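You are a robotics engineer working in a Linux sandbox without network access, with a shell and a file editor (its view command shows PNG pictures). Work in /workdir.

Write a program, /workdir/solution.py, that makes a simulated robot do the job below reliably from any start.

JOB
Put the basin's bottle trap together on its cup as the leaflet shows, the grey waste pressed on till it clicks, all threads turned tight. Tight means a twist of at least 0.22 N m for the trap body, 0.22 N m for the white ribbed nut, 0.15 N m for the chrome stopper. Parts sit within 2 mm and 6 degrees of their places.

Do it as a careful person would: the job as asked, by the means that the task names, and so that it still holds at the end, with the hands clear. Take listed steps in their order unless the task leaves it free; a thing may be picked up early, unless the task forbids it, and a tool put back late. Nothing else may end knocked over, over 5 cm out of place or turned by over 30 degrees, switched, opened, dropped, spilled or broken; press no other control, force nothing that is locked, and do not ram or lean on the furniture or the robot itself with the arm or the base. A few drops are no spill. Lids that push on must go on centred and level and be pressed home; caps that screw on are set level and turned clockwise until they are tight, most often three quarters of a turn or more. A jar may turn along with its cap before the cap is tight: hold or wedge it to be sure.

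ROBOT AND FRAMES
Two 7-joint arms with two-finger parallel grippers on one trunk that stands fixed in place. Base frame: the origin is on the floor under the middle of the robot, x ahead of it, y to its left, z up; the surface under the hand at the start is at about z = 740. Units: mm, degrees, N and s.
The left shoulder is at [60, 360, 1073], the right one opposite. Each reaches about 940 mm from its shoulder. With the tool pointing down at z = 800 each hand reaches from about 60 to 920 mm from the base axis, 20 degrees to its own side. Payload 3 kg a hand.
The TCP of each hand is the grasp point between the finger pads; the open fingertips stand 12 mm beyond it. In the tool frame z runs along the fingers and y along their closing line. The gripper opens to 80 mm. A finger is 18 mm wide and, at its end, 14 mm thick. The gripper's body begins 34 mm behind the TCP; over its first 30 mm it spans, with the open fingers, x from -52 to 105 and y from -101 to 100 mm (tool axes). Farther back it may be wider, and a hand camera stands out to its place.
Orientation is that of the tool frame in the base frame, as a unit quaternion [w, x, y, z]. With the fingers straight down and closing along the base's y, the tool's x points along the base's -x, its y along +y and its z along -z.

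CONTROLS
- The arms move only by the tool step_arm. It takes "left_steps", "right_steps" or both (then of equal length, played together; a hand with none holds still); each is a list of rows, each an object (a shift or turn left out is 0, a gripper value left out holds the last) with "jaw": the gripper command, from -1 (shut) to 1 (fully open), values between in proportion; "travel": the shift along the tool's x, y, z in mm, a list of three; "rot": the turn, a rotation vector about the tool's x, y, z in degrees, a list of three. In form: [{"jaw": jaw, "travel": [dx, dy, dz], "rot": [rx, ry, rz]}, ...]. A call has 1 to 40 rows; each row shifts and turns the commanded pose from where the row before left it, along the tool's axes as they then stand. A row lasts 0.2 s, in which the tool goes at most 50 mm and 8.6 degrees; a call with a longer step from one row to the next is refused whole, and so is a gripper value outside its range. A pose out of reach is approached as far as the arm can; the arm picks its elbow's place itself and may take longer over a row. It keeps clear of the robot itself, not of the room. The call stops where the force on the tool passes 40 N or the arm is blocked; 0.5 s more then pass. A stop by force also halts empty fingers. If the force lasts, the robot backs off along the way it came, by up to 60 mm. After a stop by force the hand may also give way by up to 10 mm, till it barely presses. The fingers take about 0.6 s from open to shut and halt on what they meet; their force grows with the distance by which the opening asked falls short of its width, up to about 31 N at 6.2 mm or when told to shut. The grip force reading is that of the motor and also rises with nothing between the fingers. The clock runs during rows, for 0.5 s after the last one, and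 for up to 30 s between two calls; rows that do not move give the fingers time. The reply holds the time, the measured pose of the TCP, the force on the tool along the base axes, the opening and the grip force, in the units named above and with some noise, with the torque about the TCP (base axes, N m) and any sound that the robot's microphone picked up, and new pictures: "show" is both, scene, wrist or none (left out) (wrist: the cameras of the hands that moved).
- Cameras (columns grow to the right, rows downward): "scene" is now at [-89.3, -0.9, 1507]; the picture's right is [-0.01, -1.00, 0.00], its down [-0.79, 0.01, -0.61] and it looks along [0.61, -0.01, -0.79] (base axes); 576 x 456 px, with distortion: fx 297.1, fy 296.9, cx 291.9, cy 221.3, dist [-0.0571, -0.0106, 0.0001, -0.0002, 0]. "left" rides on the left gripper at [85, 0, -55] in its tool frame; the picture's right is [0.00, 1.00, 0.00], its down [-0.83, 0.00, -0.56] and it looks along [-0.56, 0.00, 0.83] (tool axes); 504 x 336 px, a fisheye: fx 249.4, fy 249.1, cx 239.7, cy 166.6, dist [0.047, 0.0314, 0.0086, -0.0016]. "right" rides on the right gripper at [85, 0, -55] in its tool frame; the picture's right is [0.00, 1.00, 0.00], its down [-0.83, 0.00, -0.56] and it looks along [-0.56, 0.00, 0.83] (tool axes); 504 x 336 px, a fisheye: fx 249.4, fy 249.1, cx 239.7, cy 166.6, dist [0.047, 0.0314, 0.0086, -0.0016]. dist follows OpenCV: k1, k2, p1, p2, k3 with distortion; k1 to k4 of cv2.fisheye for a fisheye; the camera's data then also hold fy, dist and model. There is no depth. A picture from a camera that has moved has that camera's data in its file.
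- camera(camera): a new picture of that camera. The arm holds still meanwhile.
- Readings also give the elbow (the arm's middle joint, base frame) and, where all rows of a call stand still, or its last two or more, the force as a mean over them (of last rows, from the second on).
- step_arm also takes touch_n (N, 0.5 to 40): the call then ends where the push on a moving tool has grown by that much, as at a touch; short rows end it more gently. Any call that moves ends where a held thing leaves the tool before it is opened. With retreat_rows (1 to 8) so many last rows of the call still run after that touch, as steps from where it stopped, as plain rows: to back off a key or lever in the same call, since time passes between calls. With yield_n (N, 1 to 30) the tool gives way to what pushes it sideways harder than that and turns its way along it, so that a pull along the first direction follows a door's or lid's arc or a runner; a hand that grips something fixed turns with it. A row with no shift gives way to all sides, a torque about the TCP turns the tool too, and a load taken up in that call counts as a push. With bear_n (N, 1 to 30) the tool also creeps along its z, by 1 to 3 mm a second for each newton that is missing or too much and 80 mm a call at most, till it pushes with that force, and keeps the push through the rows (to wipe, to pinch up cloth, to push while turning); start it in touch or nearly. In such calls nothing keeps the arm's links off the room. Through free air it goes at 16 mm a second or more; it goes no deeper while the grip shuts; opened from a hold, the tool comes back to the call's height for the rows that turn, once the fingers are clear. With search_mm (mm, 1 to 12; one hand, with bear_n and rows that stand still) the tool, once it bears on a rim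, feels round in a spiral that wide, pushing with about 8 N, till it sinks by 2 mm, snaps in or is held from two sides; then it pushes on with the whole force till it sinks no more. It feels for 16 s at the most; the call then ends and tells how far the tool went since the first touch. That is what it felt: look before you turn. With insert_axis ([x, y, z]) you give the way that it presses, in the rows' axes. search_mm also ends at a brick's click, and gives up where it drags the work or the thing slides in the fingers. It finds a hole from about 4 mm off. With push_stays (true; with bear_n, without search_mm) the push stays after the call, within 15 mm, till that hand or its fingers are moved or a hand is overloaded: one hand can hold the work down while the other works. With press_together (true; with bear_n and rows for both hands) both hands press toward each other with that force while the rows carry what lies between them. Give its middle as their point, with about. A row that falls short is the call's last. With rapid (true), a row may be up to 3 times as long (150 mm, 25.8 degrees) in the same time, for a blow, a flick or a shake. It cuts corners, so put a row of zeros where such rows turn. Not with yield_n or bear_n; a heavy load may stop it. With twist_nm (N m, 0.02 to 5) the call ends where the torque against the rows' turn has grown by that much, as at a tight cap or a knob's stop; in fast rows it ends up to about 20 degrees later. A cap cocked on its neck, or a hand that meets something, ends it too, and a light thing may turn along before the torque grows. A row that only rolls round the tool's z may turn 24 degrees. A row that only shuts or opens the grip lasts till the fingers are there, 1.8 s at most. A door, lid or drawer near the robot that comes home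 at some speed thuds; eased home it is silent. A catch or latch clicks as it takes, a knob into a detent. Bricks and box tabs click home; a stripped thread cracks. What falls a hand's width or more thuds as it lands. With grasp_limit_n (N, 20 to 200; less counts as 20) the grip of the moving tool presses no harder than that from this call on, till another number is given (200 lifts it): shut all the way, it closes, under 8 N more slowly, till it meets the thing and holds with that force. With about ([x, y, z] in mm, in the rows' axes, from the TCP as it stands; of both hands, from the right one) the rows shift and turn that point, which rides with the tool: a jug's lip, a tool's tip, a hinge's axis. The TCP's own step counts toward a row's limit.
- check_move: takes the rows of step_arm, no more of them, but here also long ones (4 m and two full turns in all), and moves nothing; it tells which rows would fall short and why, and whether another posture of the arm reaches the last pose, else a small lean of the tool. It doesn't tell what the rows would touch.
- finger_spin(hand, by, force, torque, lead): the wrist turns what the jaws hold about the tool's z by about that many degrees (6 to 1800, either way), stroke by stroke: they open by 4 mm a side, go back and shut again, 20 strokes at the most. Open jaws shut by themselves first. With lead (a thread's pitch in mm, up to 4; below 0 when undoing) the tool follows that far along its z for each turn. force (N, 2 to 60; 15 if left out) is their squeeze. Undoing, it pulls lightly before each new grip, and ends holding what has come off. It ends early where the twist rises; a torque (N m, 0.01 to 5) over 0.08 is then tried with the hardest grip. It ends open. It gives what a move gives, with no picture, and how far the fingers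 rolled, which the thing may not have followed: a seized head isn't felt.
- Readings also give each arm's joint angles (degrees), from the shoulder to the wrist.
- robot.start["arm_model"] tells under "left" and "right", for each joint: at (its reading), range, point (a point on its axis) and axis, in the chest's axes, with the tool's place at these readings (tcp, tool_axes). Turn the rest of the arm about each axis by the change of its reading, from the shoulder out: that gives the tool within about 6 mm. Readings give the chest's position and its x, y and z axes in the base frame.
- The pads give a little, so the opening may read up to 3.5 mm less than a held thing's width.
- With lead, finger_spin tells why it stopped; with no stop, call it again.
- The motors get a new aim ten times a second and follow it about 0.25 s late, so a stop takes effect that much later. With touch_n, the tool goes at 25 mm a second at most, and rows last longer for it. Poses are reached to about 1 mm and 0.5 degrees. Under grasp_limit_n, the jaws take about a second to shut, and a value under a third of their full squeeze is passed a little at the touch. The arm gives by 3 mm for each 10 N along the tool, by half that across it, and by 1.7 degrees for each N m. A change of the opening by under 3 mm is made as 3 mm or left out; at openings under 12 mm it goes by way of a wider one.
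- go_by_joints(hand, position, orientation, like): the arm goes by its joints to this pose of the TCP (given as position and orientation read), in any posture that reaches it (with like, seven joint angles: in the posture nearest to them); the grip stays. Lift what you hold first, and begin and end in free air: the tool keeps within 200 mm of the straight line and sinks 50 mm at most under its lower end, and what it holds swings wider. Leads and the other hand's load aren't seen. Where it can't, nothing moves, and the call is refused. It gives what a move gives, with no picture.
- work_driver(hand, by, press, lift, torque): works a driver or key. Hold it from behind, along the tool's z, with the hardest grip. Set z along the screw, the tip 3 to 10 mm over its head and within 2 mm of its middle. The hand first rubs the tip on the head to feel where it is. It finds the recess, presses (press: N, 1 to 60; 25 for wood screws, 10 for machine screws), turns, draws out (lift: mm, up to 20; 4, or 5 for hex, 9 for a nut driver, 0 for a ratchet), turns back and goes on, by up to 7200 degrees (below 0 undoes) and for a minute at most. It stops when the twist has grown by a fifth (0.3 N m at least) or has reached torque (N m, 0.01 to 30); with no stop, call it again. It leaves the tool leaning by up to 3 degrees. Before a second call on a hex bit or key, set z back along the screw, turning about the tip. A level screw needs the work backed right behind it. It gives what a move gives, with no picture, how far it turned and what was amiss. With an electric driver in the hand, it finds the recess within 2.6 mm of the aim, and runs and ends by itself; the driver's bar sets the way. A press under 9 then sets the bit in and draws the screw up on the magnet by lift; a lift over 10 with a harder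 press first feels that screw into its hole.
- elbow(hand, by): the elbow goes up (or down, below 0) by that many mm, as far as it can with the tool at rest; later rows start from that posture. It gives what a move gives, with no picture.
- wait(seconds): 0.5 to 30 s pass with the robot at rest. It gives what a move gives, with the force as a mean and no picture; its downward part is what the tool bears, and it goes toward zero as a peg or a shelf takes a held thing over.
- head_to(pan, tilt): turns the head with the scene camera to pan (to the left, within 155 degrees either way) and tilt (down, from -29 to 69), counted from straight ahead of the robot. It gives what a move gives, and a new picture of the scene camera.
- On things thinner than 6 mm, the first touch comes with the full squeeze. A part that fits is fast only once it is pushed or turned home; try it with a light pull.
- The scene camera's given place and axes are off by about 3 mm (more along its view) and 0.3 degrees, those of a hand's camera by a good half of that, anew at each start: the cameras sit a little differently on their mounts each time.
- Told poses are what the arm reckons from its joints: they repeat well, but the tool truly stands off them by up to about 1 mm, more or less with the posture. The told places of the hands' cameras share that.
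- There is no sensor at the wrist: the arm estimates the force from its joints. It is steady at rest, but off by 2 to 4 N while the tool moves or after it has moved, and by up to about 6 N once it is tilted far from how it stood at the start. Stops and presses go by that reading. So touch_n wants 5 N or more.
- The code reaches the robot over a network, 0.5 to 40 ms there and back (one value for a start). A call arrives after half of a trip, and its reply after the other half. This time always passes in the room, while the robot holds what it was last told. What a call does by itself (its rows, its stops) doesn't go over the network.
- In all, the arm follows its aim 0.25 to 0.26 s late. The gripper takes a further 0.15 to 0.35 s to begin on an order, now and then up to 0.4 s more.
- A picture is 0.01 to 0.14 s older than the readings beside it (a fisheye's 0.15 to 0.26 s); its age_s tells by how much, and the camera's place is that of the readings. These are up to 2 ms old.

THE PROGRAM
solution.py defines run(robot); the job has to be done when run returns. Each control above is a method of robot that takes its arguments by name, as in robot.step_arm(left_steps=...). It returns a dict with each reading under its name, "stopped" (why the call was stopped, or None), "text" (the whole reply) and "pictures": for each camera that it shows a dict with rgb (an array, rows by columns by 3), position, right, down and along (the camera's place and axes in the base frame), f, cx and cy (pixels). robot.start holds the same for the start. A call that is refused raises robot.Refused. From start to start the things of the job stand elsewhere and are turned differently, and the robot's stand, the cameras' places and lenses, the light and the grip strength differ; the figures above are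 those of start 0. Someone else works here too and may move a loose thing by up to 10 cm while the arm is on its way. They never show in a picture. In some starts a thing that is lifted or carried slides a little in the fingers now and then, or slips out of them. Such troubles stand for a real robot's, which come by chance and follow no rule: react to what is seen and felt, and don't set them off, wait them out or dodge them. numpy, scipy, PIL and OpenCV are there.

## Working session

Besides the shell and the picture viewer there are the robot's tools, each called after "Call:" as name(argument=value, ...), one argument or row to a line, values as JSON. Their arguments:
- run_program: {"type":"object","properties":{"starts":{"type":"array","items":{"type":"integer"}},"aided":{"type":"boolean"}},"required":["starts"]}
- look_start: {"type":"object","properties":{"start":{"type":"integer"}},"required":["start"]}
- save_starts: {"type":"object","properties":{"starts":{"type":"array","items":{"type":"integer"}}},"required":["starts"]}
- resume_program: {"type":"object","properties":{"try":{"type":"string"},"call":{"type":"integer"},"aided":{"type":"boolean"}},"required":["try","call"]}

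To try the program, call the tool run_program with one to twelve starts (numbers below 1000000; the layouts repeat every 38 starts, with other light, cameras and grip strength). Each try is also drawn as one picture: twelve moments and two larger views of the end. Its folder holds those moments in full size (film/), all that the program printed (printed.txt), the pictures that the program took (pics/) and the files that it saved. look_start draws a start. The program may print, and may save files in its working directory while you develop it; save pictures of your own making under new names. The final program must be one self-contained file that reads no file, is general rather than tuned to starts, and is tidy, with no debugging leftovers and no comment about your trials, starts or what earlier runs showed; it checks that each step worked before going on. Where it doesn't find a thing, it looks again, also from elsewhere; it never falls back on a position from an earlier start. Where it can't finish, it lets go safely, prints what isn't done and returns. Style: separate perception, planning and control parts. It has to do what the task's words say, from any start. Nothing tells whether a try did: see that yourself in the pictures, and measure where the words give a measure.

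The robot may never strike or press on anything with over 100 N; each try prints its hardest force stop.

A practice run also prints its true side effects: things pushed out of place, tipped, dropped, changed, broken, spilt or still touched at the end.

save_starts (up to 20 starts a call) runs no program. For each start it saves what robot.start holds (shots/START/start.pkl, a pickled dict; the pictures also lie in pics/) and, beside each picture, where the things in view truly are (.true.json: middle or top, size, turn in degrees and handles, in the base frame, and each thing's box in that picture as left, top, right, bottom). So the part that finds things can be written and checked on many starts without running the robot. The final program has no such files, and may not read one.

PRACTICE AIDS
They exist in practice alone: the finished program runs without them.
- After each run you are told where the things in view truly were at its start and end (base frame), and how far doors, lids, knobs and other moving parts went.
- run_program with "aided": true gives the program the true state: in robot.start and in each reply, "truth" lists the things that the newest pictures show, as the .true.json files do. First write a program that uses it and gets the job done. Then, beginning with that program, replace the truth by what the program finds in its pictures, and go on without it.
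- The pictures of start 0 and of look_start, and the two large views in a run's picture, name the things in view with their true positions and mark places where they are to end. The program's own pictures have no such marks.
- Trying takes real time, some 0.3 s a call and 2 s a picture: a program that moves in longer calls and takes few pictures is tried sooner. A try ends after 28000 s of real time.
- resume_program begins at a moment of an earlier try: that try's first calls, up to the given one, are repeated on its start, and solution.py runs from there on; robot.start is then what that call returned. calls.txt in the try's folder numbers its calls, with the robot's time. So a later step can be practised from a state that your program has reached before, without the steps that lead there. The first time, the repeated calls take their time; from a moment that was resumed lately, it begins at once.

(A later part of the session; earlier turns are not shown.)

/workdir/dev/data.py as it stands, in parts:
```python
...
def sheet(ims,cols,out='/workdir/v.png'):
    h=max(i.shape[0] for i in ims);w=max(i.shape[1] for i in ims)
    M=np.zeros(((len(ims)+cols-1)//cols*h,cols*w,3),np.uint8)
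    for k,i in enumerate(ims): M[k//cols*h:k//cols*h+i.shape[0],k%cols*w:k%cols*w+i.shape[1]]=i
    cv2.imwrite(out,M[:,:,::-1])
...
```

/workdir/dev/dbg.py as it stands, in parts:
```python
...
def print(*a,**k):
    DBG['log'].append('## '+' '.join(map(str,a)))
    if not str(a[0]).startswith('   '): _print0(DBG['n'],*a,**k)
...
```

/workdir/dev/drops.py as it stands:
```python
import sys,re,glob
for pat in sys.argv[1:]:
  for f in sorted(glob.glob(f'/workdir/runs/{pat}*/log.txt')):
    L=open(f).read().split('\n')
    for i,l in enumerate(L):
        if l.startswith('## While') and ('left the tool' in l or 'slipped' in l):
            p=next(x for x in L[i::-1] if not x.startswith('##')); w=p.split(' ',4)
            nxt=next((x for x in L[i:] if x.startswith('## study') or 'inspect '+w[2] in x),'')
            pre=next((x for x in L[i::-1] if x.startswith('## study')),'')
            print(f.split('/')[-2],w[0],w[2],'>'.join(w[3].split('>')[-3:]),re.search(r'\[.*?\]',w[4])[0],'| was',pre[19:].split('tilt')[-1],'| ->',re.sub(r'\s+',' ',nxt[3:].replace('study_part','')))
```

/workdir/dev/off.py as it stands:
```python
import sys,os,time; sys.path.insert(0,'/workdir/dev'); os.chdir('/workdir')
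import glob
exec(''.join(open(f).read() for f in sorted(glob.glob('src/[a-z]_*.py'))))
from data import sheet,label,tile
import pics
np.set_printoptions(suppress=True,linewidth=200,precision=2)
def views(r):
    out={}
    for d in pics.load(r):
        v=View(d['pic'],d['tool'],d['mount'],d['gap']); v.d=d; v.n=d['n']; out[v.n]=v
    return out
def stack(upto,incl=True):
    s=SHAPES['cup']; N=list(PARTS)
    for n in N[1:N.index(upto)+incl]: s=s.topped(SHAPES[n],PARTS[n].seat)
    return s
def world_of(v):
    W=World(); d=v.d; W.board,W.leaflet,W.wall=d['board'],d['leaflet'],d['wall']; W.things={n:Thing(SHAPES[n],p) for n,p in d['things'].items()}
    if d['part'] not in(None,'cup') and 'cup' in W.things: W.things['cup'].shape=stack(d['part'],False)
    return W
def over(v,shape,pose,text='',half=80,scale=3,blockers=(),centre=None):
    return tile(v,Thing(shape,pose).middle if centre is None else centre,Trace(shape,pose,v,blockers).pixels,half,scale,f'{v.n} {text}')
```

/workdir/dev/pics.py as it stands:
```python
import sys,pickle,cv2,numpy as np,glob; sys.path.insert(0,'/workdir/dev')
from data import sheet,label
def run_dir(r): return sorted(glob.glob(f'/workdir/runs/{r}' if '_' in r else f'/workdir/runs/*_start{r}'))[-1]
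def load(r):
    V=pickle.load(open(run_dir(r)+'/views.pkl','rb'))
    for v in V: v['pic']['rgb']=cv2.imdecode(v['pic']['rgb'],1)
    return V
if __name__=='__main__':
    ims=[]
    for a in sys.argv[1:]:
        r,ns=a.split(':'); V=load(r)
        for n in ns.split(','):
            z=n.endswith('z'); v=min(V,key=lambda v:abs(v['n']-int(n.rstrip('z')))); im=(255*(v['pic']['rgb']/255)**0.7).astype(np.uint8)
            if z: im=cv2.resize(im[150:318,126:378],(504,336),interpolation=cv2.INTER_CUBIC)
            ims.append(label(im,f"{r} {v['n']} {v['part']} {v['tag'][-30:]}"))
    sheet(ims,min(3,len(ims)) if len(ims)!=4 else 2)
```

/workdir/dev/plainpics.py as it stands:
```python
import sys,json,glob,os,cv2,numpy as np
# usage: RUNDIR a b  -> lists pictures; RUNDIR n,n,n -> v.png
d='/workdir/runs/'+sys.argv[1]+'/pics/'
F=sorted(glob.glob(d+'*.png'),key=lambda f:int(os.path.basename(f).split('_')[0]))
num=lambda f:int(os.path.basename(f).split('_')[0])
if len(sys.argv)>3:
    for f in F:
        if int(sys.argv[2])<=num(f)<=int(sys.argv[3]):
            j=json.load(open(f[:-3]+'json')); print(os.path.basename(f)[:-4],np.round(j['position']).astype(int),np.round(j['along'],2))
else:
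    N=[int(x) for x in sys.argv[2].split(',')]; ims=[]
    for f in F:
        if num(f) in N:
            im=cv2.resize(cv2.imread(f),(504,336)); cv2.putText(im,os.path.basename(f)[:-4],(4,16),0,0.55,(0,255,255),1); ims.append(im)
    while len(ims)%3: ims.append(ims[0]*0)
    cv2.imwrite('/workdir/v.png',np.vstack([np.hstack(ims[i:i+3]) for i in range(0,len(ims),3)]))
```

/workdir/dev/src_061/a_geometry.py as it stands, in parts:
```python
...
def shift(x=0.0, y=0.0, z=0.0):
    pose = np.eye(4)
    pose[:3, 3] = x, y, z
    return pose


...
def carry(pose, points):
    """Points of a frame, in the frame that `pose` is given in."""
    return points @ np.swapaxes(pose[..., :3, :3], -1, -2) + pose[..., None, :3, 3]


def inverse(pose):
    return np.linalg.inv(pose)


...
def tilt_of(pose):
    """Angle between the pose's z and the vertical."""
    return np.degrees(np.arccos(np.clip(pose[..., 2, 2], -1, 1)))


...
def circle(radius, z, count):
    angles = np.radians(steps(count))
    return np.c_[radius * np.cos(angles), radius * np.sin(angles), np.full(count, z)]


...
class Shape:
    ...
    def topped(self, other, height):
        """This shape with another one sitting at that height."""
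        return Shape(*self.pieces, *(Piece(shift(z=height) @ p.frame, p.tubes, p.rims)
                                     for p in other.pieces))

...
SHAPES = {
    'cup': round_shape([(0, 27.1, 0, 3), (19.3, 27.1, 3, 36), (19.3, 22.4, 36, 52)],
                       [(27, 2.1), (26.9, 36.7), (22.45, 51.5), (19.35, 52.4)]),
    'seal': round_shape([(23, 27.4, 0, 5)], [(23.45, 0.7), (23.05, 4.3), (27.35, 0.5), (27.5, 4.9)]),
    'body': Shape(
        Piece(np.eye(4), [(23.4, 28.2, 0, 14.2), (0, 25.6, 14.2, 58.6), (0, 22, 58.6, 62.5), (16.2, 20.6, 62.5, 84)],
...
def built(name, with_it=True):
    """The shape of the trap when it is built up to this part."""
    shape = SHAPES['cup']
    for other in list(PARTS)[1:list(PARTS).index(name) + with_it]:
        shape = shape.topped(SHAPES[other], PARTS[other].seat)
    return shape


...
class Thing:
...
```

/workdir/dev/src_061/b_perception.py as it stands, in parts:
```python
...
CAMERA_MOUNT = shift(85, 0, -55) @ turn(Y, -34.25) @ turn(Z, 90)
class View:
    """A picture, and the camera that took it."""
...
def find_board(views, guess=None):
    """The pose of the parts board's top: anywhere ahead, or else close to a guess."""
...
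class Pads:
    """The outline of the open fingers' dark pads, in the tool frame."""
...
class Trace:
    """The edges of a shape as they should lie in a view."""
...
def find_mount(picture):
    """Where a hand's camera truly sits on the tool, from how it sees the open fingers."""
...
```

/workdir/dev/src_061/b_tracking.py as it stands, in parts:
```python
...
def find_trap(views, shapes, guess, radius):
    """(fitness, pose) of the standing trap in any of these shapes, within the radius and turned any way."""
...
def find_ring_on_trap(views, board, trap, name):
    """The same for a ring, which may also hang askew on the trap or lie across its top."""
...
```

View /workdir/v.png

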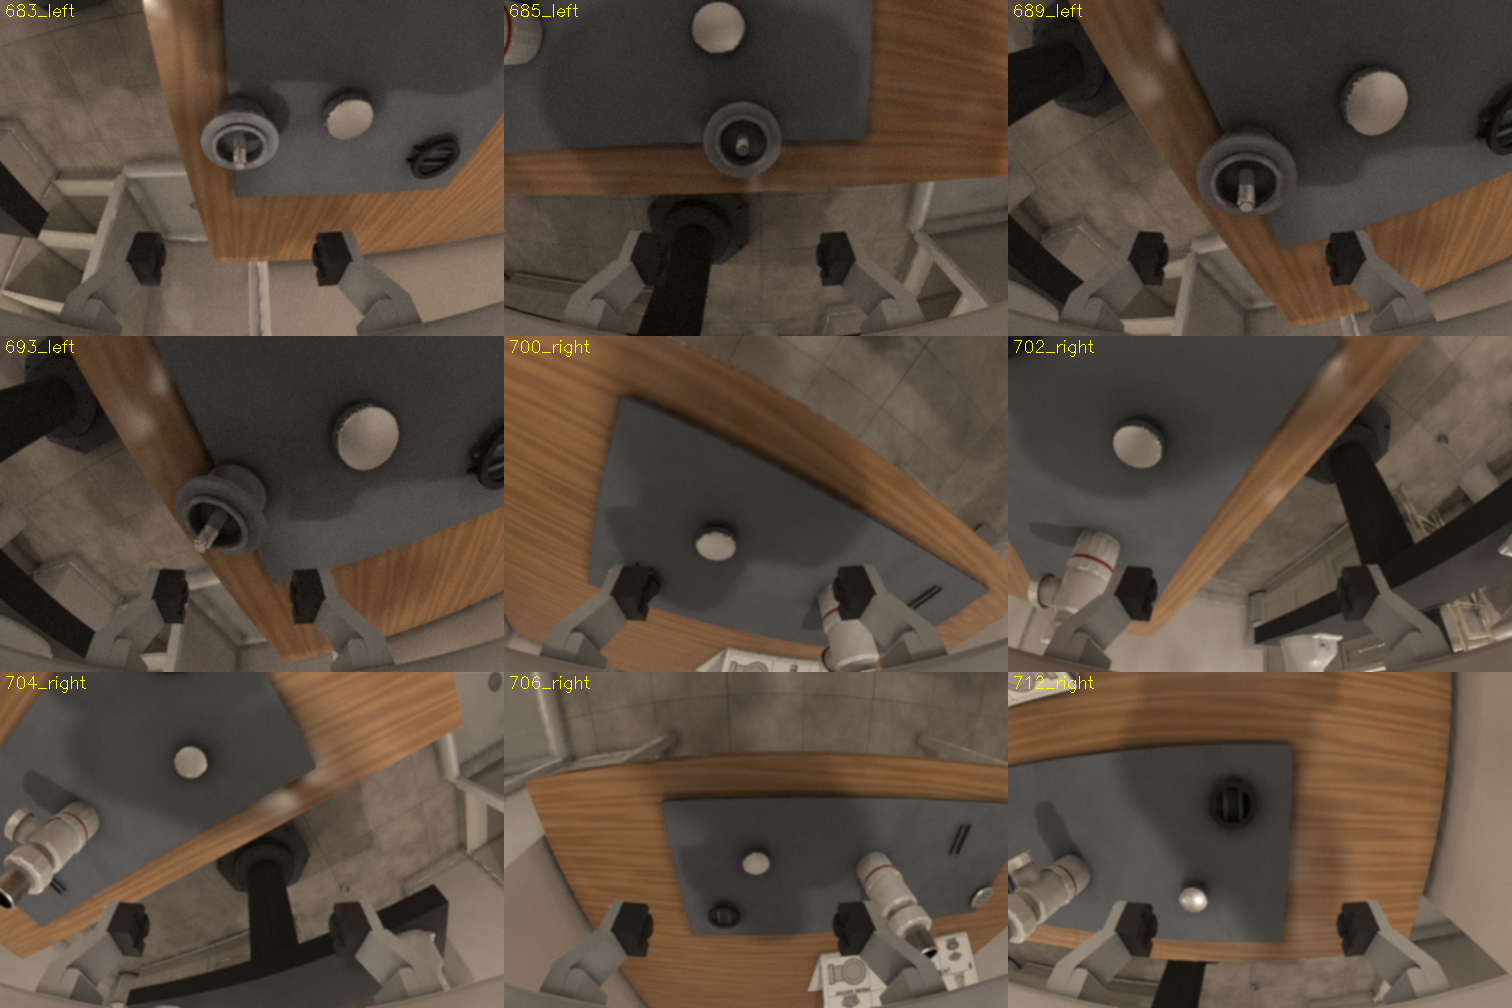

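```bash
cd /workdir && python dev/drops.py 053 054 055 060 | cut -c1-170; cat dev/t_sim.py
```

```text
053_start13 38 cup set_down>travel>convey [680.5 -25.2 835.3] | was  0 | ->  0.62 at[684.1 -21.4 776. ] tilt 0
053_start13 390 washer take_aim>travel>convey [684.4 -247.0 811.6] | was  0 | ->  0.77 at[ 712.9 -243.4 754.5] tilt 0
053_start13 561 waste take_aim>travel>convey [610.3 -154.5 869.4] | was  0 | ->  0.22 at[ 665.1 -148.5 771.7] tilt 138
053_start15 59 seal fetch>pick>look [489.4 91.8 827.1] | was  0 | ->  0.72 at[481.7 115. 760.5] tilt 0
053_start15 135 body fetch>pick>look [679.6 125.9 838.5] | was  80 | ->  0.48 at[734.6 133.7 769.5] tilt 89
053_start21 143 body set_down>travel>convey [538.5 -204.9 854.5] | was  93 | ->  0.34 at[ 541.2 -191.5 777.8] tilt 93
053_start21 290 pipe take_aim>travel>convey [570.3 -66.3 877.0] | was  0 | ->  0.33 at[573. -85.3 796. ] tilt 0
053_start21 610 strainer fetch>pick>look [685.6 -112.2 821.6] | was  0 | ->  0.47 at[ 685.3 -110.6 756. ] tilt 0
053_start21 682 stopper travel>convey>take_posture [603.9 -124.7 871.5] | was  0 | ->  0.24 at[ 589.6 -129.1 764.9] tilt 56
053_start23 139 body set_down>rise>move [685.1 122.6 876.6] | was  93 | ->  0.08 at[731.4 130.8 788.4] tilt 93
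053_start23 168 body set_down>travel>convey [739.6 69.2 821.6] | was  93 | ->  0.06 at[719.7 137.9 785.3] tilt 75
053_start23 320 pipe fetch>pick>look [693.1 -63.6 881.1] | was  0 | ->  0.34 at[694. -63.1 796. ] tilt 0
053_start24 706 waste take_aim>travel>convey [654.1 -140.5 834.4] | was  0 | ->  0.15 at[ 687.4 -111.1 776.8] tilt 73
053_start24 1012 gasket fetch>pick>look [645.6 -353.9 815.6] | was  0 | ->  0.73 at[ 645.2 -353.8 753. ] tilt 0
053_start25 67 seal put_on>take_aim>move [492.9 2.6 834.0] | was  0 | ->  inspect seal 0.0 [-0. 0.1 -1.7] 0.0
053_start25 342 washer take_aim>travel>convey [420.0 -121.4 840.7] | was  26 | ->  0.76 at[ 410.2 -106.3 754.5] tilt 0
053_start25 671 stopper fetch>pick>look [671.4 -19.0 814.3] | was  3 | ->  0.26 at[675.1 -6. 754.9] tilt 56
053_start27 128 body set_down>travel>convey [708.2 382.1 832.6] | was  88 | ->  0.08 at[808. 394.1 782. ] tilt 0
053_start27 676 stopper fetch>pick>look [617.7 -174.7 823.0] | was  0 | ->  0.46 at[ 619.5 -160.1 765. ] tilt 56
053_start28 319 washer take_aim>travel>convey [645.1 117.1 964.5] | was  0 | ->  inspect washer 0.0 [ 0.3 0.3 13.4] 0.0
053_start28 362 washer fetch>pick>look [709.1 278.2 821.2] | was  0 | ->  0.75 at[701.7 262.5 754.5] tilt 0
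053_start28 644 strainer take_aim>travel>convey [659.3 235.8 900.9] | was  31 | ->  0.11 at[627.8 196.7 762.2] tilt 31
054_start24 193 body take_aim>travel>convey [642.6 -286.6 881.8] | was  0 | ->  0.14 at[ 691.4 -308.2 792. ] tilt 0
054_start24 229 body travel>convey>move [611.9 -284.0 836.2] | was  93 | ->  0.34 at[ 630.3 -298. 777.1] tilt 93
054_start24 256 body set_down>travel>convey [644.9 -313.5 867.8] | was  93 | ->  0.16 at[ 659.7 -307.2 792. ] tilt 0
054_start28 124 body travel>convey>move [732.6 298.0 881.4] | was  86 | ->  0.19 at[705.1 237.8 776.3] tilt 93
054_start28 368 nut take_aim>travel>convey [606.3 318.7 831.9] | was  0 | ->  0.67 at[604.5 319.5 761. ] tilt 0
054_start30 34 cup fetch>pick>look [599.4 -62.4 835.6] | was  0 | ->  0.55 at[599.6 -63.1 776. ] tilt 0
054_start30 152 body set_down>rise>move [626.3 239.1 801.7] | was  93 | ->  0.49 at[649.1 267.2 778.4] tilt 93
054_start30 174 body set_down>travel>convey [658.7 307.0 859.1] | was  93 | ->  0.14 at[674.9 235.8 776.7] tilt 93
054_start34 244 pipe fetch>pick>look [595.7 -153.5 880.5] | was  0 | ->  0.37 at[ 596.2 -151.9 796. ] tilt 0
054_start34 261 pipe fetch>pick>look [596.2 -152.1 886.8] | was  0 | ->  0.38 at[ 595.6 -151.2 796. ] tilt 0
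054_start34 279 pipe fetch>pick>look [595.7 -151.2 876.5] | was  0 | ->  0.34 at[ 595.2 -152. 796. ] tilt 0
054_start36 462 waste fetch>pick>look [528.7 15.5 829.0] | was  18 | ->  0.11 at[546.8 56.5 776. ] tilt 81
054_start50 33 cup fetch>pick>look [549.7 117.2 830.8] | was  0 | ->  0.46 at[549.4 117.2 776. ] tilt 0
054_start50 139 body fetch>pick>look [576.1 464.8 833.5] | was  91 | ->  0.42 at[534. 493.9 776.1] tilt 77
054_start50 154 body fetch>pick>look [560.9 474.6 840.7] | was  78 | ->  0.50 at[529.1 573.5 766.6] tilt 93
054_start50 656 stopper take_aim>travel>convey [424.2 171.5 874.6] | was  0 | ->  0.64 at[424.9 171. 762. ] tilt 0
055_start40 635 stopper take_aim>travel>convey [630.4 192.7 828.4] | was  0 | ->  0.43 at[577.4 215.8 755.6] tilt 23
055_start47 239 body tighten>rise>move [558.9 -8.0 903.6] | was  0 | ->  inspect body 0.76 [-0.1 -0.2 -0.7] 0.3
055_start47 371 pipe set_down>travel>convey [627.1 111.5 887.3] | was  179 | ->  0.37 at[620.1 98.8 796. ] tilt 0
055_start47 474 washer take_aim>travel>convey [534.2 -141.3 862.7] | was  0 | ->  0.62 at[ 553.4 -157.7 754.5] tilt 0
055_start47 541 nut take_aim>travel>convey [493.6 158.6 832.9] | was  0 | ->  0.56 at[483.1 161. 764.4] tilt 10
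055_start47 831 stopper take_aim>travel>convey [538.2 207.8 829.2] | was  0 | ->  0.76 at[537.1 215.8 762. ] tilt 0
055_start49 593 strainer bring_over>align>move [564.5 186.8 987.6] | was  0 | ->  inspect strainer 0.67 [0.1 0.1 0.7] 0.2
055_start54 62 seal take_aim>travel>convey [641.6 134.1 827.3] | was  0 | ->  0.77 at[601.3 126. 752.5] tilt 0
055_start54 96 seal lower>bring_over>align [644.0 2.8 827.0] | was  0 | ->  inspect seal 0.96 [ 5.1 2.3 11.1] 27.1
055_start57 335 nut fetch>pick>look [507.8 87.9 837.0] | was  14 | ->  0.67 at[516.7 86.9 761. ] tilt 0
055_start57 465 waste take_aim>travel>convey [593.9 -234.6 835.6] | was  0 | ->  0.24 at[ 542.5 -282.5 771.6] tilt 138
055_start62 255 pipe fetch>pick>look [587.6 -189.1 839.5] | was  0 | ->  0.22 at[ 547.7 -150. 764.1] tilt 98
055_start62 296 pipe fetch>pick>look [586.5 -192.4 809.7] | was  90 | ->  0.61 at[ 620.3 -192.4 765.7] tilt 90
055_start73 225 body tighten>rise>move [613.3 -86.2 912.4] | was  0 | ->  inspect body 0.77 [0.1 0.1 0.4] 0.2
055_start73 425 washer take_aim>travel>convey [724.7 -81.0 844.1] | was  0 | ->  0.78 at[ 742.6 -101.3 754.5] tilt 0
055_start73 774 stopper take_aim>travel>convey [553.8 -242.3 828.6] | was  0 | ->  0.54 at[ 541.8 -198.7 763.1] tilt 171
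055_start74 66 seal travel>convey>move [617.9 115.1 834.7] | was  0 | ->  inspect seal 0.0 [ 0.6 -0.7 -0.1] 0.0
055_start76 35 cup set_down>travel>convey [501.9 -11.3 835.7] | was  0 | ->  0.66 at[512.1 -8. 776. ] tilt 0
055_start76 168 body fetch>pick>look [572.5 219.3 883.3] | was  0 | ->  0.42 at[578.4 222.7 792. ] tilt 0
055_start76 330 washer take_aim>travel>convey [538.3 -283.1 823.0] | was  0 | ->  0.67 at[ 508. -301.1 753.2] tilt 1
060_start100 136 body set_down>travel>convey [652.7 -277.9 875.0] | was  86 | ->  0.05 at[ 647.6 -312.2 776.6] tilt 93
060_start100 590 gasket take_aim>travel>convey [689.6 -328.4 825.3] | was  0 | ->  0.75 at[ 689.8 -348.4 753. ] tilt 0
060_start100 672 strainer fetch>pick>look [612.5 -134.9 773.3] | was  0 | ->  0.60 at[ 600.8 -127.4 756. ] tilt 0
060_start103 151 body take_aim>travel>convey [612.3 228.1 883.3] | was  0 | ->  0.12 at[599.8 249.9 792. ] tilt 0
060_start103 185 body set_down>rise>move [667.3 361.6 848.1] | was  93 | ->  0.50 at[683.6 381.8 792. ] tilt 0
060_start103 440 nut set_down>travel>convey [772.2 245.3 830.6] | was  18 | ->  0.73 at[774.7 245.4 761. ] tilt 0
060_start103 577 waste take_aim>travel>convey [694.8 -84.7 899.4] | was  15 | ->  0.07 at[744.3 -42.7 771.7] tilt 138
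060_start108 637 strainer take_aim>travel>convey [651.0 19.4 872.4] | was  0 | ->  0.52 at[652.2 23.6 756. ] tilt 0
060_start108 713 stopper take_aim>travel>convey [626.4 -242.1 928.7] | was  0 | ->  0.12 at[ 635.3 -264.6 765. ] tilt 56
060_start109 371 nut take_aim>travel>convey [537.9 80.0 832.4] | was  0 | ->  0.42 at[527.7 78.2 764.5] tilt 9
060_start109 510 waste take_aim>travel>convey [583.1 -275.9 835.8] | was  0 | ->  0.59 at[ 590. -275.2 775. ] tilt 0
060_start109 579 gasket fetch>pick>look [662.4 -347.1 773.1] | was  0 | ->  0.56 at[ 590.6 -276.5 753. ] tilt 0
060_start109 803 stopper set_down>travel>convey [535.2 36.9 928.0] | was  56 | ->  0.28 at[560. -11.2 762. ] tilt 0
"""Kinematic dry run of picks, regrips and carries: python dev/t_sim.py SEED DROPS RUN[:part] ..."""
__name__='x'; exec(open('/workdir/dev/t_pick.py').read())
class FH(H):
    bulk=Hand.bulk; setbacks=0; gripped=None
    def park(s):
        if not s.parked:
            g=plan_rest(s.rig.world,s); s.way_to(plan_route,*g); s.pose,s.joints=g; s.gap=80; s.parked=True; s.parked_bulk=s.bulk()
    def way_to(s,planner,g,j):
        s.rig.world.idle_arm=s.rig.other(s).bulk(); w=planner(s.rig.world,s,g,j)
        if w is None:
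            w=plan_detour(s.rig.world,s,g,j); print('[detour %s]'%planner.__name__,end=' ')
        if w is None: raise Refusal('no free way '+planner.__name__)
        return w
    def at(s,pose,seed): s.pose=pose; s.joints=s.kinematics.solve(pose[None],seed)[0][0]; s.parked=False
class FR:
    other=Rig.other; choose=Rig.choose
def rig_at(S):
    R=FR(); R.world,_=world_at(S); R.hands=[FH(s,S) for s in('left','right')]
    for h in R.hands: h.rig=R; h.pose,h.joints=plan_rest(R.world,h); h.parked=True; h.parked_bulk=h.bulk()
    return R
def hi(h,path): return round(room_of(lambda p:p[...,2],path,np.c_[carry(h.load.pose,h.load.shape.hull),np.zeros(len(h.load.shape.hull))]).mean()-750)
def dry(R,name,out):
    F=Fitter(R); W=R.world
    for k in range(6):
        if name=='pipe': W.things[name]=with_handy_top(W.things[name])
        h,p,part=F.choose_grip(name); h.gap=part.opening; h.way_to(plan_route,p.tool@shift(z=-55),p.joints)
        T=W.things.pop(name); h.load=Thing(T.shape,inverse(p.tool)@T.pose); h.gripped=part; h.gap=part.width; h.at(p.tool,p.joints); h.commanded=p.tool; L=plan_lift(W,h); out.append("L%.0f/%.0f/%.0f"%((T.middle-W.board[:3,3])@W.board[:3,0],(L[0]-p.tool)[2,3],(L[1]-L[0])[:3,3]@W.board[:3,0]) if (T.middle-W.board[:3,3])@W.board[:3,0]<-90 or norm((L[1]-L[0])[:3,3])>0 else ""); h.at(L[2],p.joints)
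        out.append(f"t{tilt_of(T.pose):.0f}{h.side[0]}{'' if part is PARTS[name] else 'P'}{lean_of(h.load.pose):.0f}")
        if part is PARTS[name] and lean_of(h.load.pose)<5: break
        p=plan_set_down(W,h,name,*plan_spare_spots(W,h,R.hands),R.hands)
        if p is None: raise Trouble('no set down')
        out.append('^%d'%hi(h,h.way_to(plan_carry,moved(p.tool,55*Z),p.joints)[0]))
        W.things[name]=Thing(T.shape,p.tool@h.load.pose); h.load=None; h.gap=part.opening; h.at(p.tool@shift(z=-55),p.joints)
    else: raise Trouble('loop')
    if name=='cup':
        p=plan_set_down(W,h,name,*plan_work_spots(W,R.hands))
        if p is None: raise Trouble('no work spot')
        W.things['cup']=Thing(T.shape,shift(*(p.tool@h.load.pose)[:2,3],750)); out.append(str(W.things['cup'].middle[:2].round())); h.at(moved(p.tool,55*Z),p.joints)
    else:
        trap=W.things['cup']; p=plan_over(W,h,trap.shape.height+18,inverse(h.load.pose),WOUND_UP if PARTS[name].pitch else MIDWAY,aside=AIM_ASIDE)
        if p is None: raise Trouble('no over')
        out.append('^%d'%hi(h,h.way_to(plan_carry,p.tool@shift(-AIM_ASIDE),p.joints)[0])); h.load=None; h.gap=part.opening; trap.shape=built(name)
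        h.at(placed(p.tool,trap.pose[:3,3]+(part.seat+part.grip+55)*Z),p.joints)
    h.load=None
def attempt(R,name):
    out=[]; t=time.process_time()
    try: dry(R,name,out); ok=True
    except Trouble as e: out.append('FAIL '+str(e)); ok=False
    return ok,f"{name} {' '.join(out)} ({time.process_time()-t:.0f}s)"
if len(sys.argv)>3:
  rng=np.random.default_rng(int(sys.argv[1]))
  for r in sys.argv[3:]:
    r,_,only=r.partition(':'); A=pickle.load(open(pics.run_dir(r)+'/states.pkl','rb'))
    if only:
        S=next(S for S in A.values() if S['part']==only); print(r,attempt(rig_at(S),only)[1],flush=True)
    else:
        R=rig_at(A[min(A)]); line=[]
        for name in PARTS:
            ok,txt=attempt(R,name); line.append(txt)
            if not ok: break
        print(r,' | '.join(line),flush=True)
```

```bash
cd /workdir && python dev/plainpics.py 061_start121 28 135; sed -n 22,110p runs/061_start121/calls.txt | sed 's/ s step_arm/s/; s/ s go_by_joints/J/' | tr '\n' ';'
```

```text
029_left [577   5 938] [ 0.51 -0.29 -0.81]
032_left [721  69 916] [-0.37 -0.64 -0.67]
039_left [577 -21 890] [ 0.54 -0.15 -0.83]
044_left [577 -21 891] [ 0.54 -0.15 -0.83]
059_left [485 -62 923] [ 0.66 -0.   -0.75]
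062_left [581  35 923] [-0.   -0.66 -0.75]
065_left [604 155 914] [-0.   -0.59 -0.81]
067_left [723  67 892] [-0.74 -0.   -0.67]
072_left [658 133 881] [-0.22 -0.51 -0.83]
077_left [658 133 882] [-0.22 -0.52 -0.83]
086_left [604 -23 889] [ 0.01 -0.56 -0.83]
099_left [604  23 870] [ 0.01 -0.56 -0.83]
103_left [582  35 928] [ 0.   -0.65 -0.76]
106_left [679 -61 928] [-0.66 -0.   -0.76]
119_left [666 -14 928] [-0.57 -0.33 -0.76]
121_left [522  41 910] [ 0.39 -0.67 -0.63]
131_left [583  34 926] [-0.   -0.66 -0.75]
133_left [680 -63 927] [-0.66 -0.   -0.75]
22 36.9s;23 38.1J;24 39.2s;25 43.8J;26 44.8s;27 56.3s;28 60.1J;29 61.9s;30 63.0s;31 64.5s;32 67.6s;33 69.6s;34 72.4s;35 75.4s;36 77.2s;37 78.9s;38 80.6s;39 82.5s;40 83.4s;41 84.9s;42 90.6s;43 91.7s;44 93.2s;45 94.8J;46 95.6s;47 99.1J;48 100.0s;49 103.1J;50 104.1s;51 107.4J;52 108.3s;53 111.7s;54 114.3J;55 116.0s;56 116.9s;57 118.2s;58 121.4s;59 123.7s;60 126.2s;61 128.3s;62 131.0s;63 132.7s;64 134.4s;65 136.2s;66 137.3s;67 138.3s;68 139.9s;69 140.8s;70 142.5s;71 143.5s;72 145.2s;73 146.1s;74 147.9s;75 148.9s;76 150.6s;77 152.9s;78 153.8s;79 155.0s;80 156.3s;81 157.7J;82 158.6s;83 161.7J;84 162.6s;85 164.7s;86 166.0J;87 167.7s;88 168.7s;89 170.4s;90 171.3s;91 173.0s;92 178.3s;93 179.3s;94 180.7J;95 181.6s;96 184.7J;97 185.5s;98 187.8J;99 189.6s;100 190.5s;101 192.1s;102 196.8s;103 197.7s;104 199.5J;105 200.5s;106 204.1J;107 205.0s;108 210.6J;109 212.4s;110 213.3s;
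```

```bash
cd /workdir && python dev/plainpics.py 061_start121 65,77,86,99,103,106,119,121,131
```

```text
(no output)
```

View /workdir/v.png

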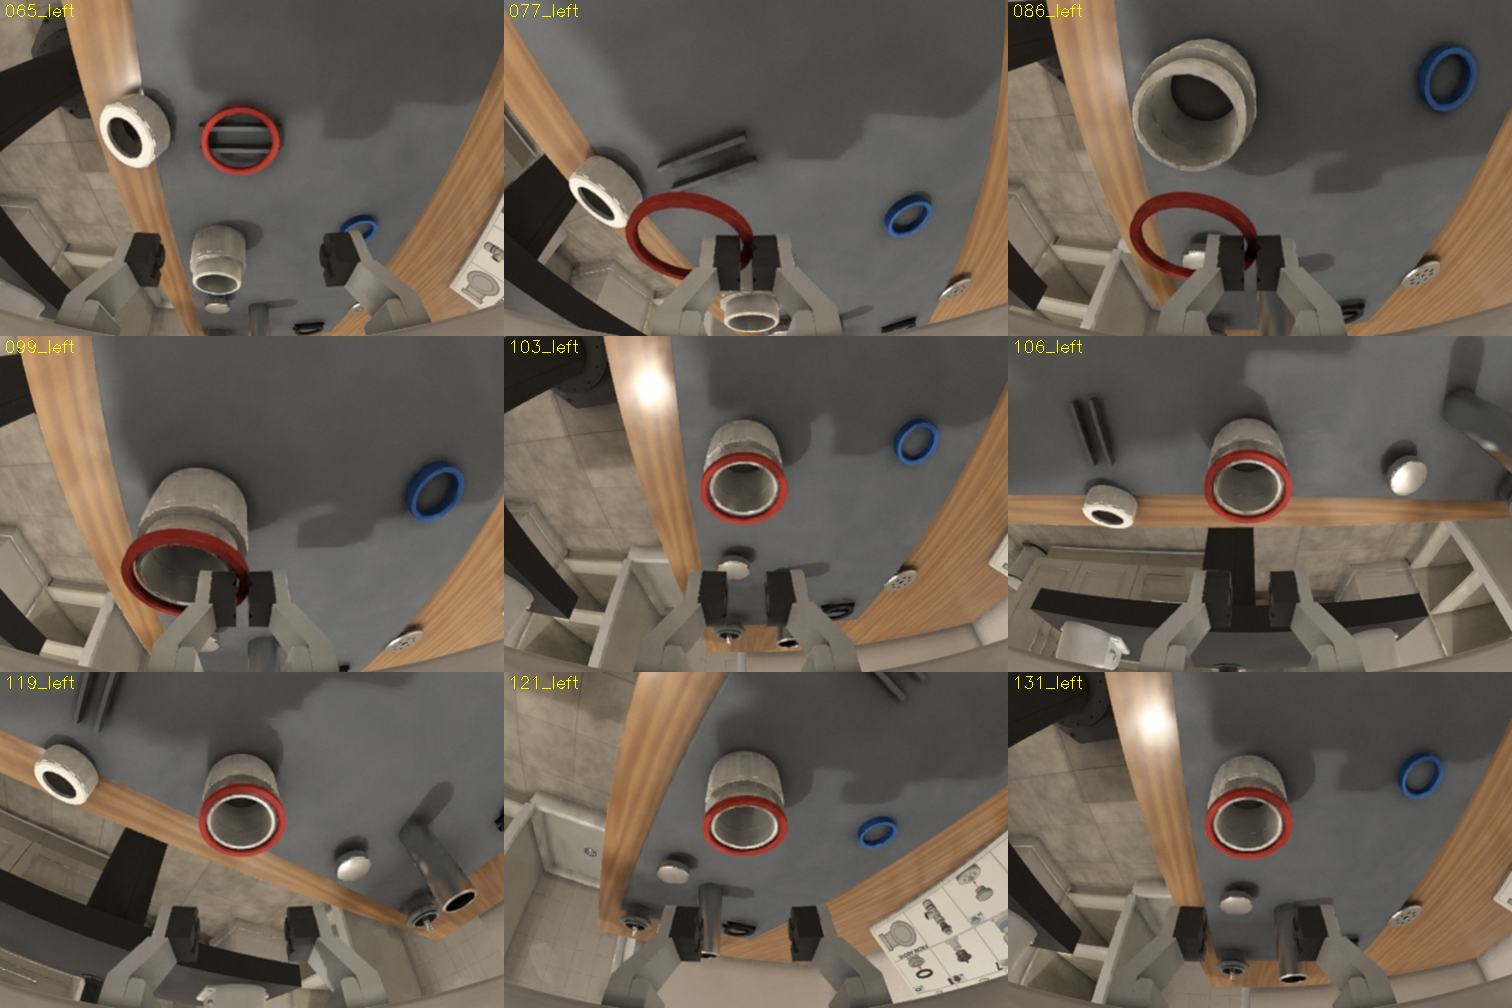

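```bash
cd /workdir && python dev/plainpics.py 061_start121 134 300 | awk '{printf "%s %s %s %s %s; ", $1,$2,$3,$4,$5}'; echo; cat > dev/zoomplain.py <<'EOF'
import sys,glob,os,cv2,numpy as np
d='/workdir/runs/'+sys.argv[1]+'/pics/'; ims=[]
for n in sys.argv[2].split(','):
    f=glob.glob(d+'%03d_*.png'%int(n))[0]; im=cv2.imread(f)[70:230,160:320]
    im=cv2.resize(im,None,fx=2.4,fy=2.4,interpolation=cv2.INTER_CUBIC); cv2.putText(im,n,(4,16),0,0.55,(0,255,255),1); ims.append(im)
while len(ims)%4: ims.append(ims[0]*0)
cv2.imwrite('/workdir/v.png',np.vstack([np.hstack(ims[i:i+4]) for i in range(0,len(ims),4)]))
EOF
sed -n 110,170p runs/061_start121/calls.txt | sed 's/ s step_arm/s/; s/ s go_by_joints/J/' | tr '\n' ';'
```

```text
143_left [535 19 927] [; 145_left [668 -15 927] [-0.57; 175_right [ 599 -176 906]; 178_right [ 733 -234 884]; 180_right [ 726 -119 951]; 183_right [ 735 -134 1045]; 185_right [ 549 -132 1024]; 188_right [ 575 -128 914]; 190_right [ 705 -204 913]; 193_right [750 -82 946] [-0.51; 195_right [ 973 -367 1042]; 197_right [ 837 -366 1028]; 200_right [ 481 -358 1042]; 202_right [ 484 -172 1042]; 204_right [ 619 -175 1028]; 206_right [ 623 10 1028]; 208_right [ 487 13 1042]; 210_right [ 442 198 1027]; 215_left [ 624 194 1029]; 217_left [ 627 379 1028]; 219_left [ 492 381 1043]; 224_right [ 593 -175 906]; 226_right [ 716 -156 944]; 229_right [615 -28 885] [; 233_right [685 -89 938] [; 240_right [652 -89 964] [; 242_right [ 572 -186 926]; 245_right [ 565 -190 1065]; 247_right [ 798 -129 1065]; 249_right [853 32 949] [-0.31; 251_right [712 -47 910] [; 254_right [ 973 -368 1042]; 256_right [ 837 -365 1028]; 258_right [ 480 -358 1042]; 260_right [ 484 -172 1042]; 262_right [ 620 -175 1028]; 264_right [ 622 10 1028]; 266_right [ 487 12 1042]; 268_right [ 441 198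 1028]; 274_left [ 624 194 1028]; 276_left [ 627 379 1028]; 278_left [ 492 381 1044]; 281_left [ 465 -226 911]; 283_left [ 565 -352 951]; 288_right [ 503 -111 923]; 290_right [ 631 -147 923]; 293_right [ 660 -197 1005]; 295_right [ 716 10 1005]; 297_right [ 770 -131 923]; 299_right [ 676 -246 905]; 
110 213.3s;111 215.1s;112 220.0s;113 221.0s;114 223.0J;115 224.0s;116 227.9J;117 228.8s;118 231.4s;119 233.0J;120 234.8s;121 235.8s;122 237.6s;123 239.2s;124 242.1s;125 247.9s;126 252.5s;127 253.5s;128 272.3s;129 274.1s;130 276.8s;131 278.8s;132 280.8s;133 281.8s;134 283.4s;135 284.7s;136 287.7s;137 290.6J;138 292.9J;139 294.8s;140 297.3J;141 299.4J;142 301.2s;143 302.2s;144 306.9J;145 307.9s;146 321.8J;147 322.8s;148 337.5J;149 338.4s;150 343.6J;151 344.4s;152 346.6J;153 348.3s;154 349.1s;155 353.5J;156 354.4s;157 361.0J;158 362.0s;159 371.1J;160 372.0s;161 374.7J;162 375.6s;163 381.0J;164 381.9s;165 383.7J;166 384.6s;167 386.3J;168 387.5s;169 390.1J;170 391.7s;
```

```bash
cd /workdir && python dev/plainpics.py 061_start121 143,145,175,183,224,229,233,288,293
```

```text
(no output)
```

View /workdir/v.png

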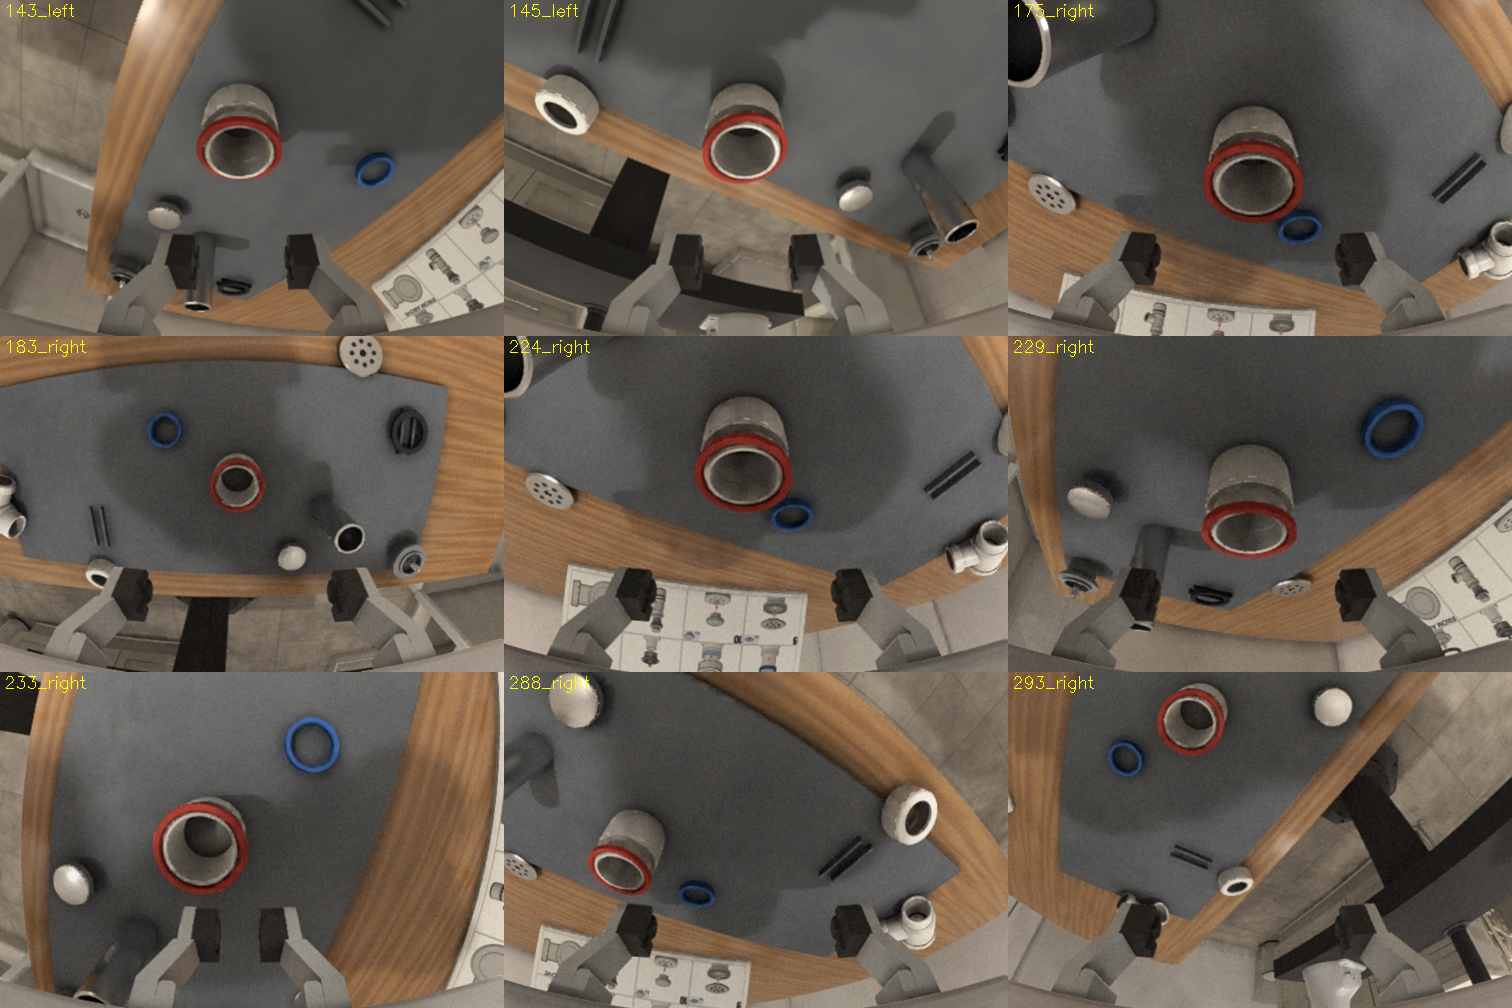

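```bash
cd /workdir && export OMP_NUM_THREADS=1 OPENBLAS_NUM_THREADS=1 && cat > dev/plain.py <<'EOF'
exec(open('/workdir/dev/off.py').read())
import json
def ppic(run,n,side='*'):
    f=glob.glob(f'/workdir/runs/{run}/pics/%03d_{side}.png'%n)[0]; p=json.load(open(f[:-3]+'json')); p['rgb']=cv2.imread(f)[...,::-1].copy(); return p,f.split('_')[-1][:-4]
@functools.cache
def pmount(run,side): return find_mount(ppic(run,0,side)[0])
def pview(run,n,gap=40):
    p,side=ppic(run,n); tool=View(p).camera@inverse(CAMERA_MOUNT); v=View(p,tool,pmount(run,side),gap); v.n=n; return v
EOF
cat > /tmp/t1.py <<'EOF'
exec(open('/workdir/dev/plain.py').read())
d=pics.load('060_start100')[5]; print((inverse(d['tool'])@View(d['pic']).camera)[:3,3])
R='061_start121'
board=find_board([View(ppic(R,3)[0])])
ims=[]
for pair in ((103,106),(119,121),(131,133),(143,145)):
    V=[pview(R,n) for n in pair]; below=built('seal',False)
    s,pose=find_trap(V,[below,below.topped(SHAPES['seal'],50.5),built('seal')],shift(581,-62,750),14)
    trap=Thing(below,pose); sc,p=find_ring_on_trap(V,board,trap,'seal')
    print(pair,round(s,2),pose[:2,3],round(sc,2),p[:3,3],tilt_of(p),carry(p,SHAPES['seal'].hull)[:,2].max())
    ims+=[over(v,SHAPES['seal'],pose@p,half=55,scale=3,blockers=[trap]) for v in V]
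cv2.imwrite('v.png',np.vstack([np.hstack(ims[:4]),np.hstack(ims[4:])])) if 0 else sheet(ims,4)
EOF
python /tmp/t1.py; grep -h -E "^##    (press seal|inspect seal|slant|landed seal)" runs/060_start10[0-5]/log.txt | cut -c6-70 | head -60 | paste - - - | column -t -s$'\t'
```

```text
[ 84.63   0.57 -54.72]
(103, 106) 0.53 [581.6  -60.39] 0.8 [-0.86 -0.33 51.86] 0.0 56.860728271448515
(119, 121) 0.56 [581.64 -64.41] 0.85 [ 0.69  1.24 47.95] 2.091309789151873e-06 52.951751239617
(131, 133) 0.55 [582.28 -63.71] 0.75 [ 0.08 -0.19 50.15] 3.4150945850063763e-06 55.1490934127642
(143, 145) 0.57 [583.39 -63.37] 0.72 [ 1.02 -0.85 44.59] 8.706194312200337 53.598682527947304bash: column: command not found
```

View /workdir/v.png

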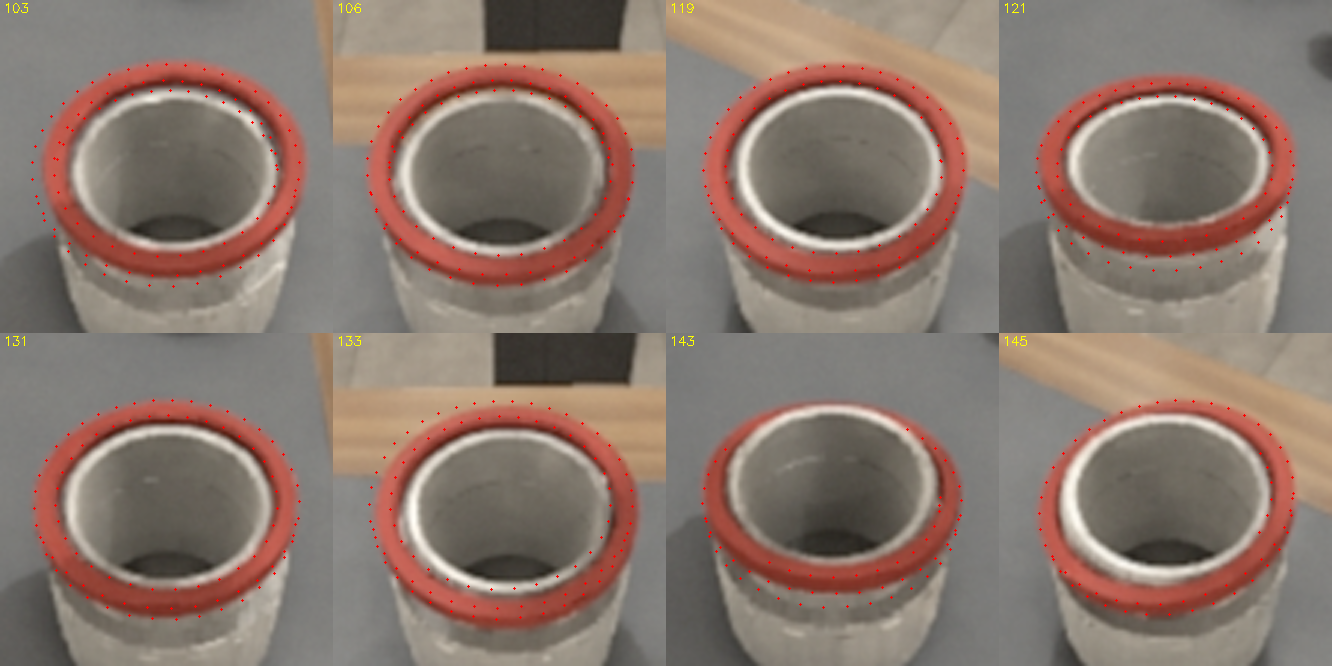

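```bash
cd /workdir && export OMP_NUM_THREADS=1 OPENBLAS_NUM_THREADS=1 && cat > /tmp/t2.py <<'EOF'
exec(open('/workdir/dev/plain.py').read())
for R in ['060_start%d'%s for s in range(100,112)]+['061_start%d'%s for s in range(112,124)]:
    print(R[-3:],*[(pmount(R,s)-CAMERA_MOUNT)[:3,3].round(1) for s in('left','right')])
R='061_start121'; ims=[]
for side in('left','right'):
    p=ppic(R,0,side)[0]; v=View(p); v.camera=pmount(R,side); px=Trace(Pads(),np.eye(4),v).pixels
    for sel in (px[:,0]<240,px[:,0]>240):
        c=px[sel].mean(0).astype(int); im=cv2.resize(p['rgb'][c[1]-40:c[1]+40,c[0]-40:c[0]+40,::-1],None,fx=4,fy=4,interpolation=cv2.INTER_CUBIC)
        for q in px[sel]: cv2.circle(im,tuple(np.round((q-c+40+.5)*4-.5).astype(int)),1,(0,0,255),-1)
        ims.append(im)
cv2.imwrite('v.png',np.hstack(ims))
EOF
python /tmp/t2.py | paste - -
```

```text
100 [-1.   0.4  1.3] [-1.3  0.8 -1.4]	101 [-0.3 -0.1 -1.7] [-0.4  1.3 -1.8]
102 [ 1.3  0.1 -1.1] [-0.3  1.1 -0.6]	103 [-1.  0.  1.] [ 1.5  0.2 -0.9]
104 [ 0.4 -1.7  1.4] [ 1.9 -2.  -1.8]	105 [-0.3 -0.2 -0.2] [ 0.6 -0.8 -0.9]
106 [-0.8 -0.7 -0. ] [ 1.4  1.  -3.9]	107 [1.7 0.8 3.4] [ 0.8 -1.2 -0.4]
108 [ 3.1 -0.1 -2.6] [-1.2  0.4  0.2]	109 [0.9 0.4 0.8] [-2.6  0.3  3.2]
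110 [ 0.2 -0.4  0. ] [-1.4  1.7 -2.2]	111 [ 2.8 -0.3 -4.1] [-0.3 -0.7 -3. ]
112 [-0.7 -0.7 -0.6] [0.2 0.2 2.5]	113 [ 1.2  0.  -0.9] [-1.4  1.   0.3]
114 [ 3.2 -1.  -1.3] [-3.5 -0.   0.8]	115 [-0.8 -0.6  2.1] [-0.   1.6 -1.6]
116 [1.1 2.9 0.5] [ 1.3  0.7 -3.4]	117 [ 1.7  0.  -1.9] [ 0.9 -1.1 -3. ]
118 [ 1.4 -2.  -1.4] [-0.1 -1.9  2.1]	119 [-0.9  0.3 -0.1] [ 1.6  1.3 -2.1]
120 [-0.1  0.3 -0.1] [-1.8  0.2  0.9]	121 [-0.4 -1.2  0.6] [ 1.3 -0.1 -0.5]
122 [ 0.6  0.7 -1.9] [ 1.4 -2.1 -2.6]	123 [ 0.9 -2.2  1.3] [ 0.5 -0.4 -0.6]
```

View /workdir/v.png

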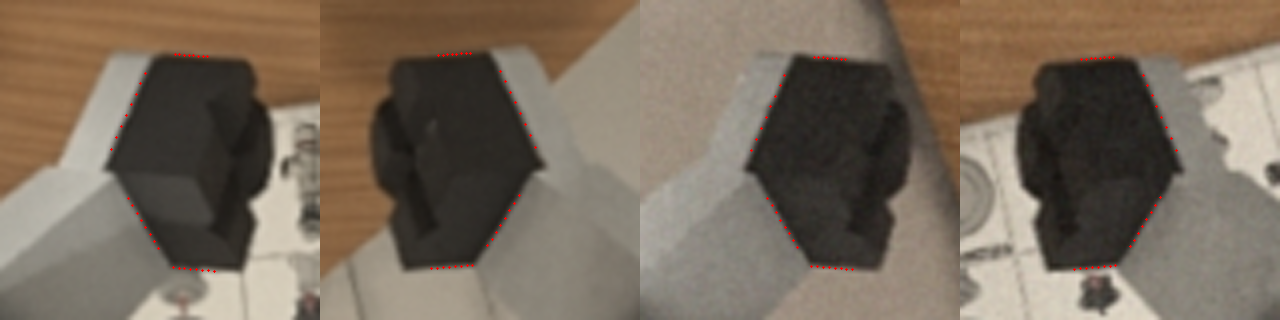

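Call:
save_starts(
  starts=[120,121,114],
)

```text
shots/120: start.pkl, pics/000_scene.true.json, pics/000_right.true.json, pics/000_left.true.json
shots/121: start.pkl, pics/000_scene.true.json, pics/000_right.true.json, pics/000_left.true.json
shots/114: start.pkl, pics/000_scene.true.json, pics/000_right.true.json, pics/000_left.true.json
```

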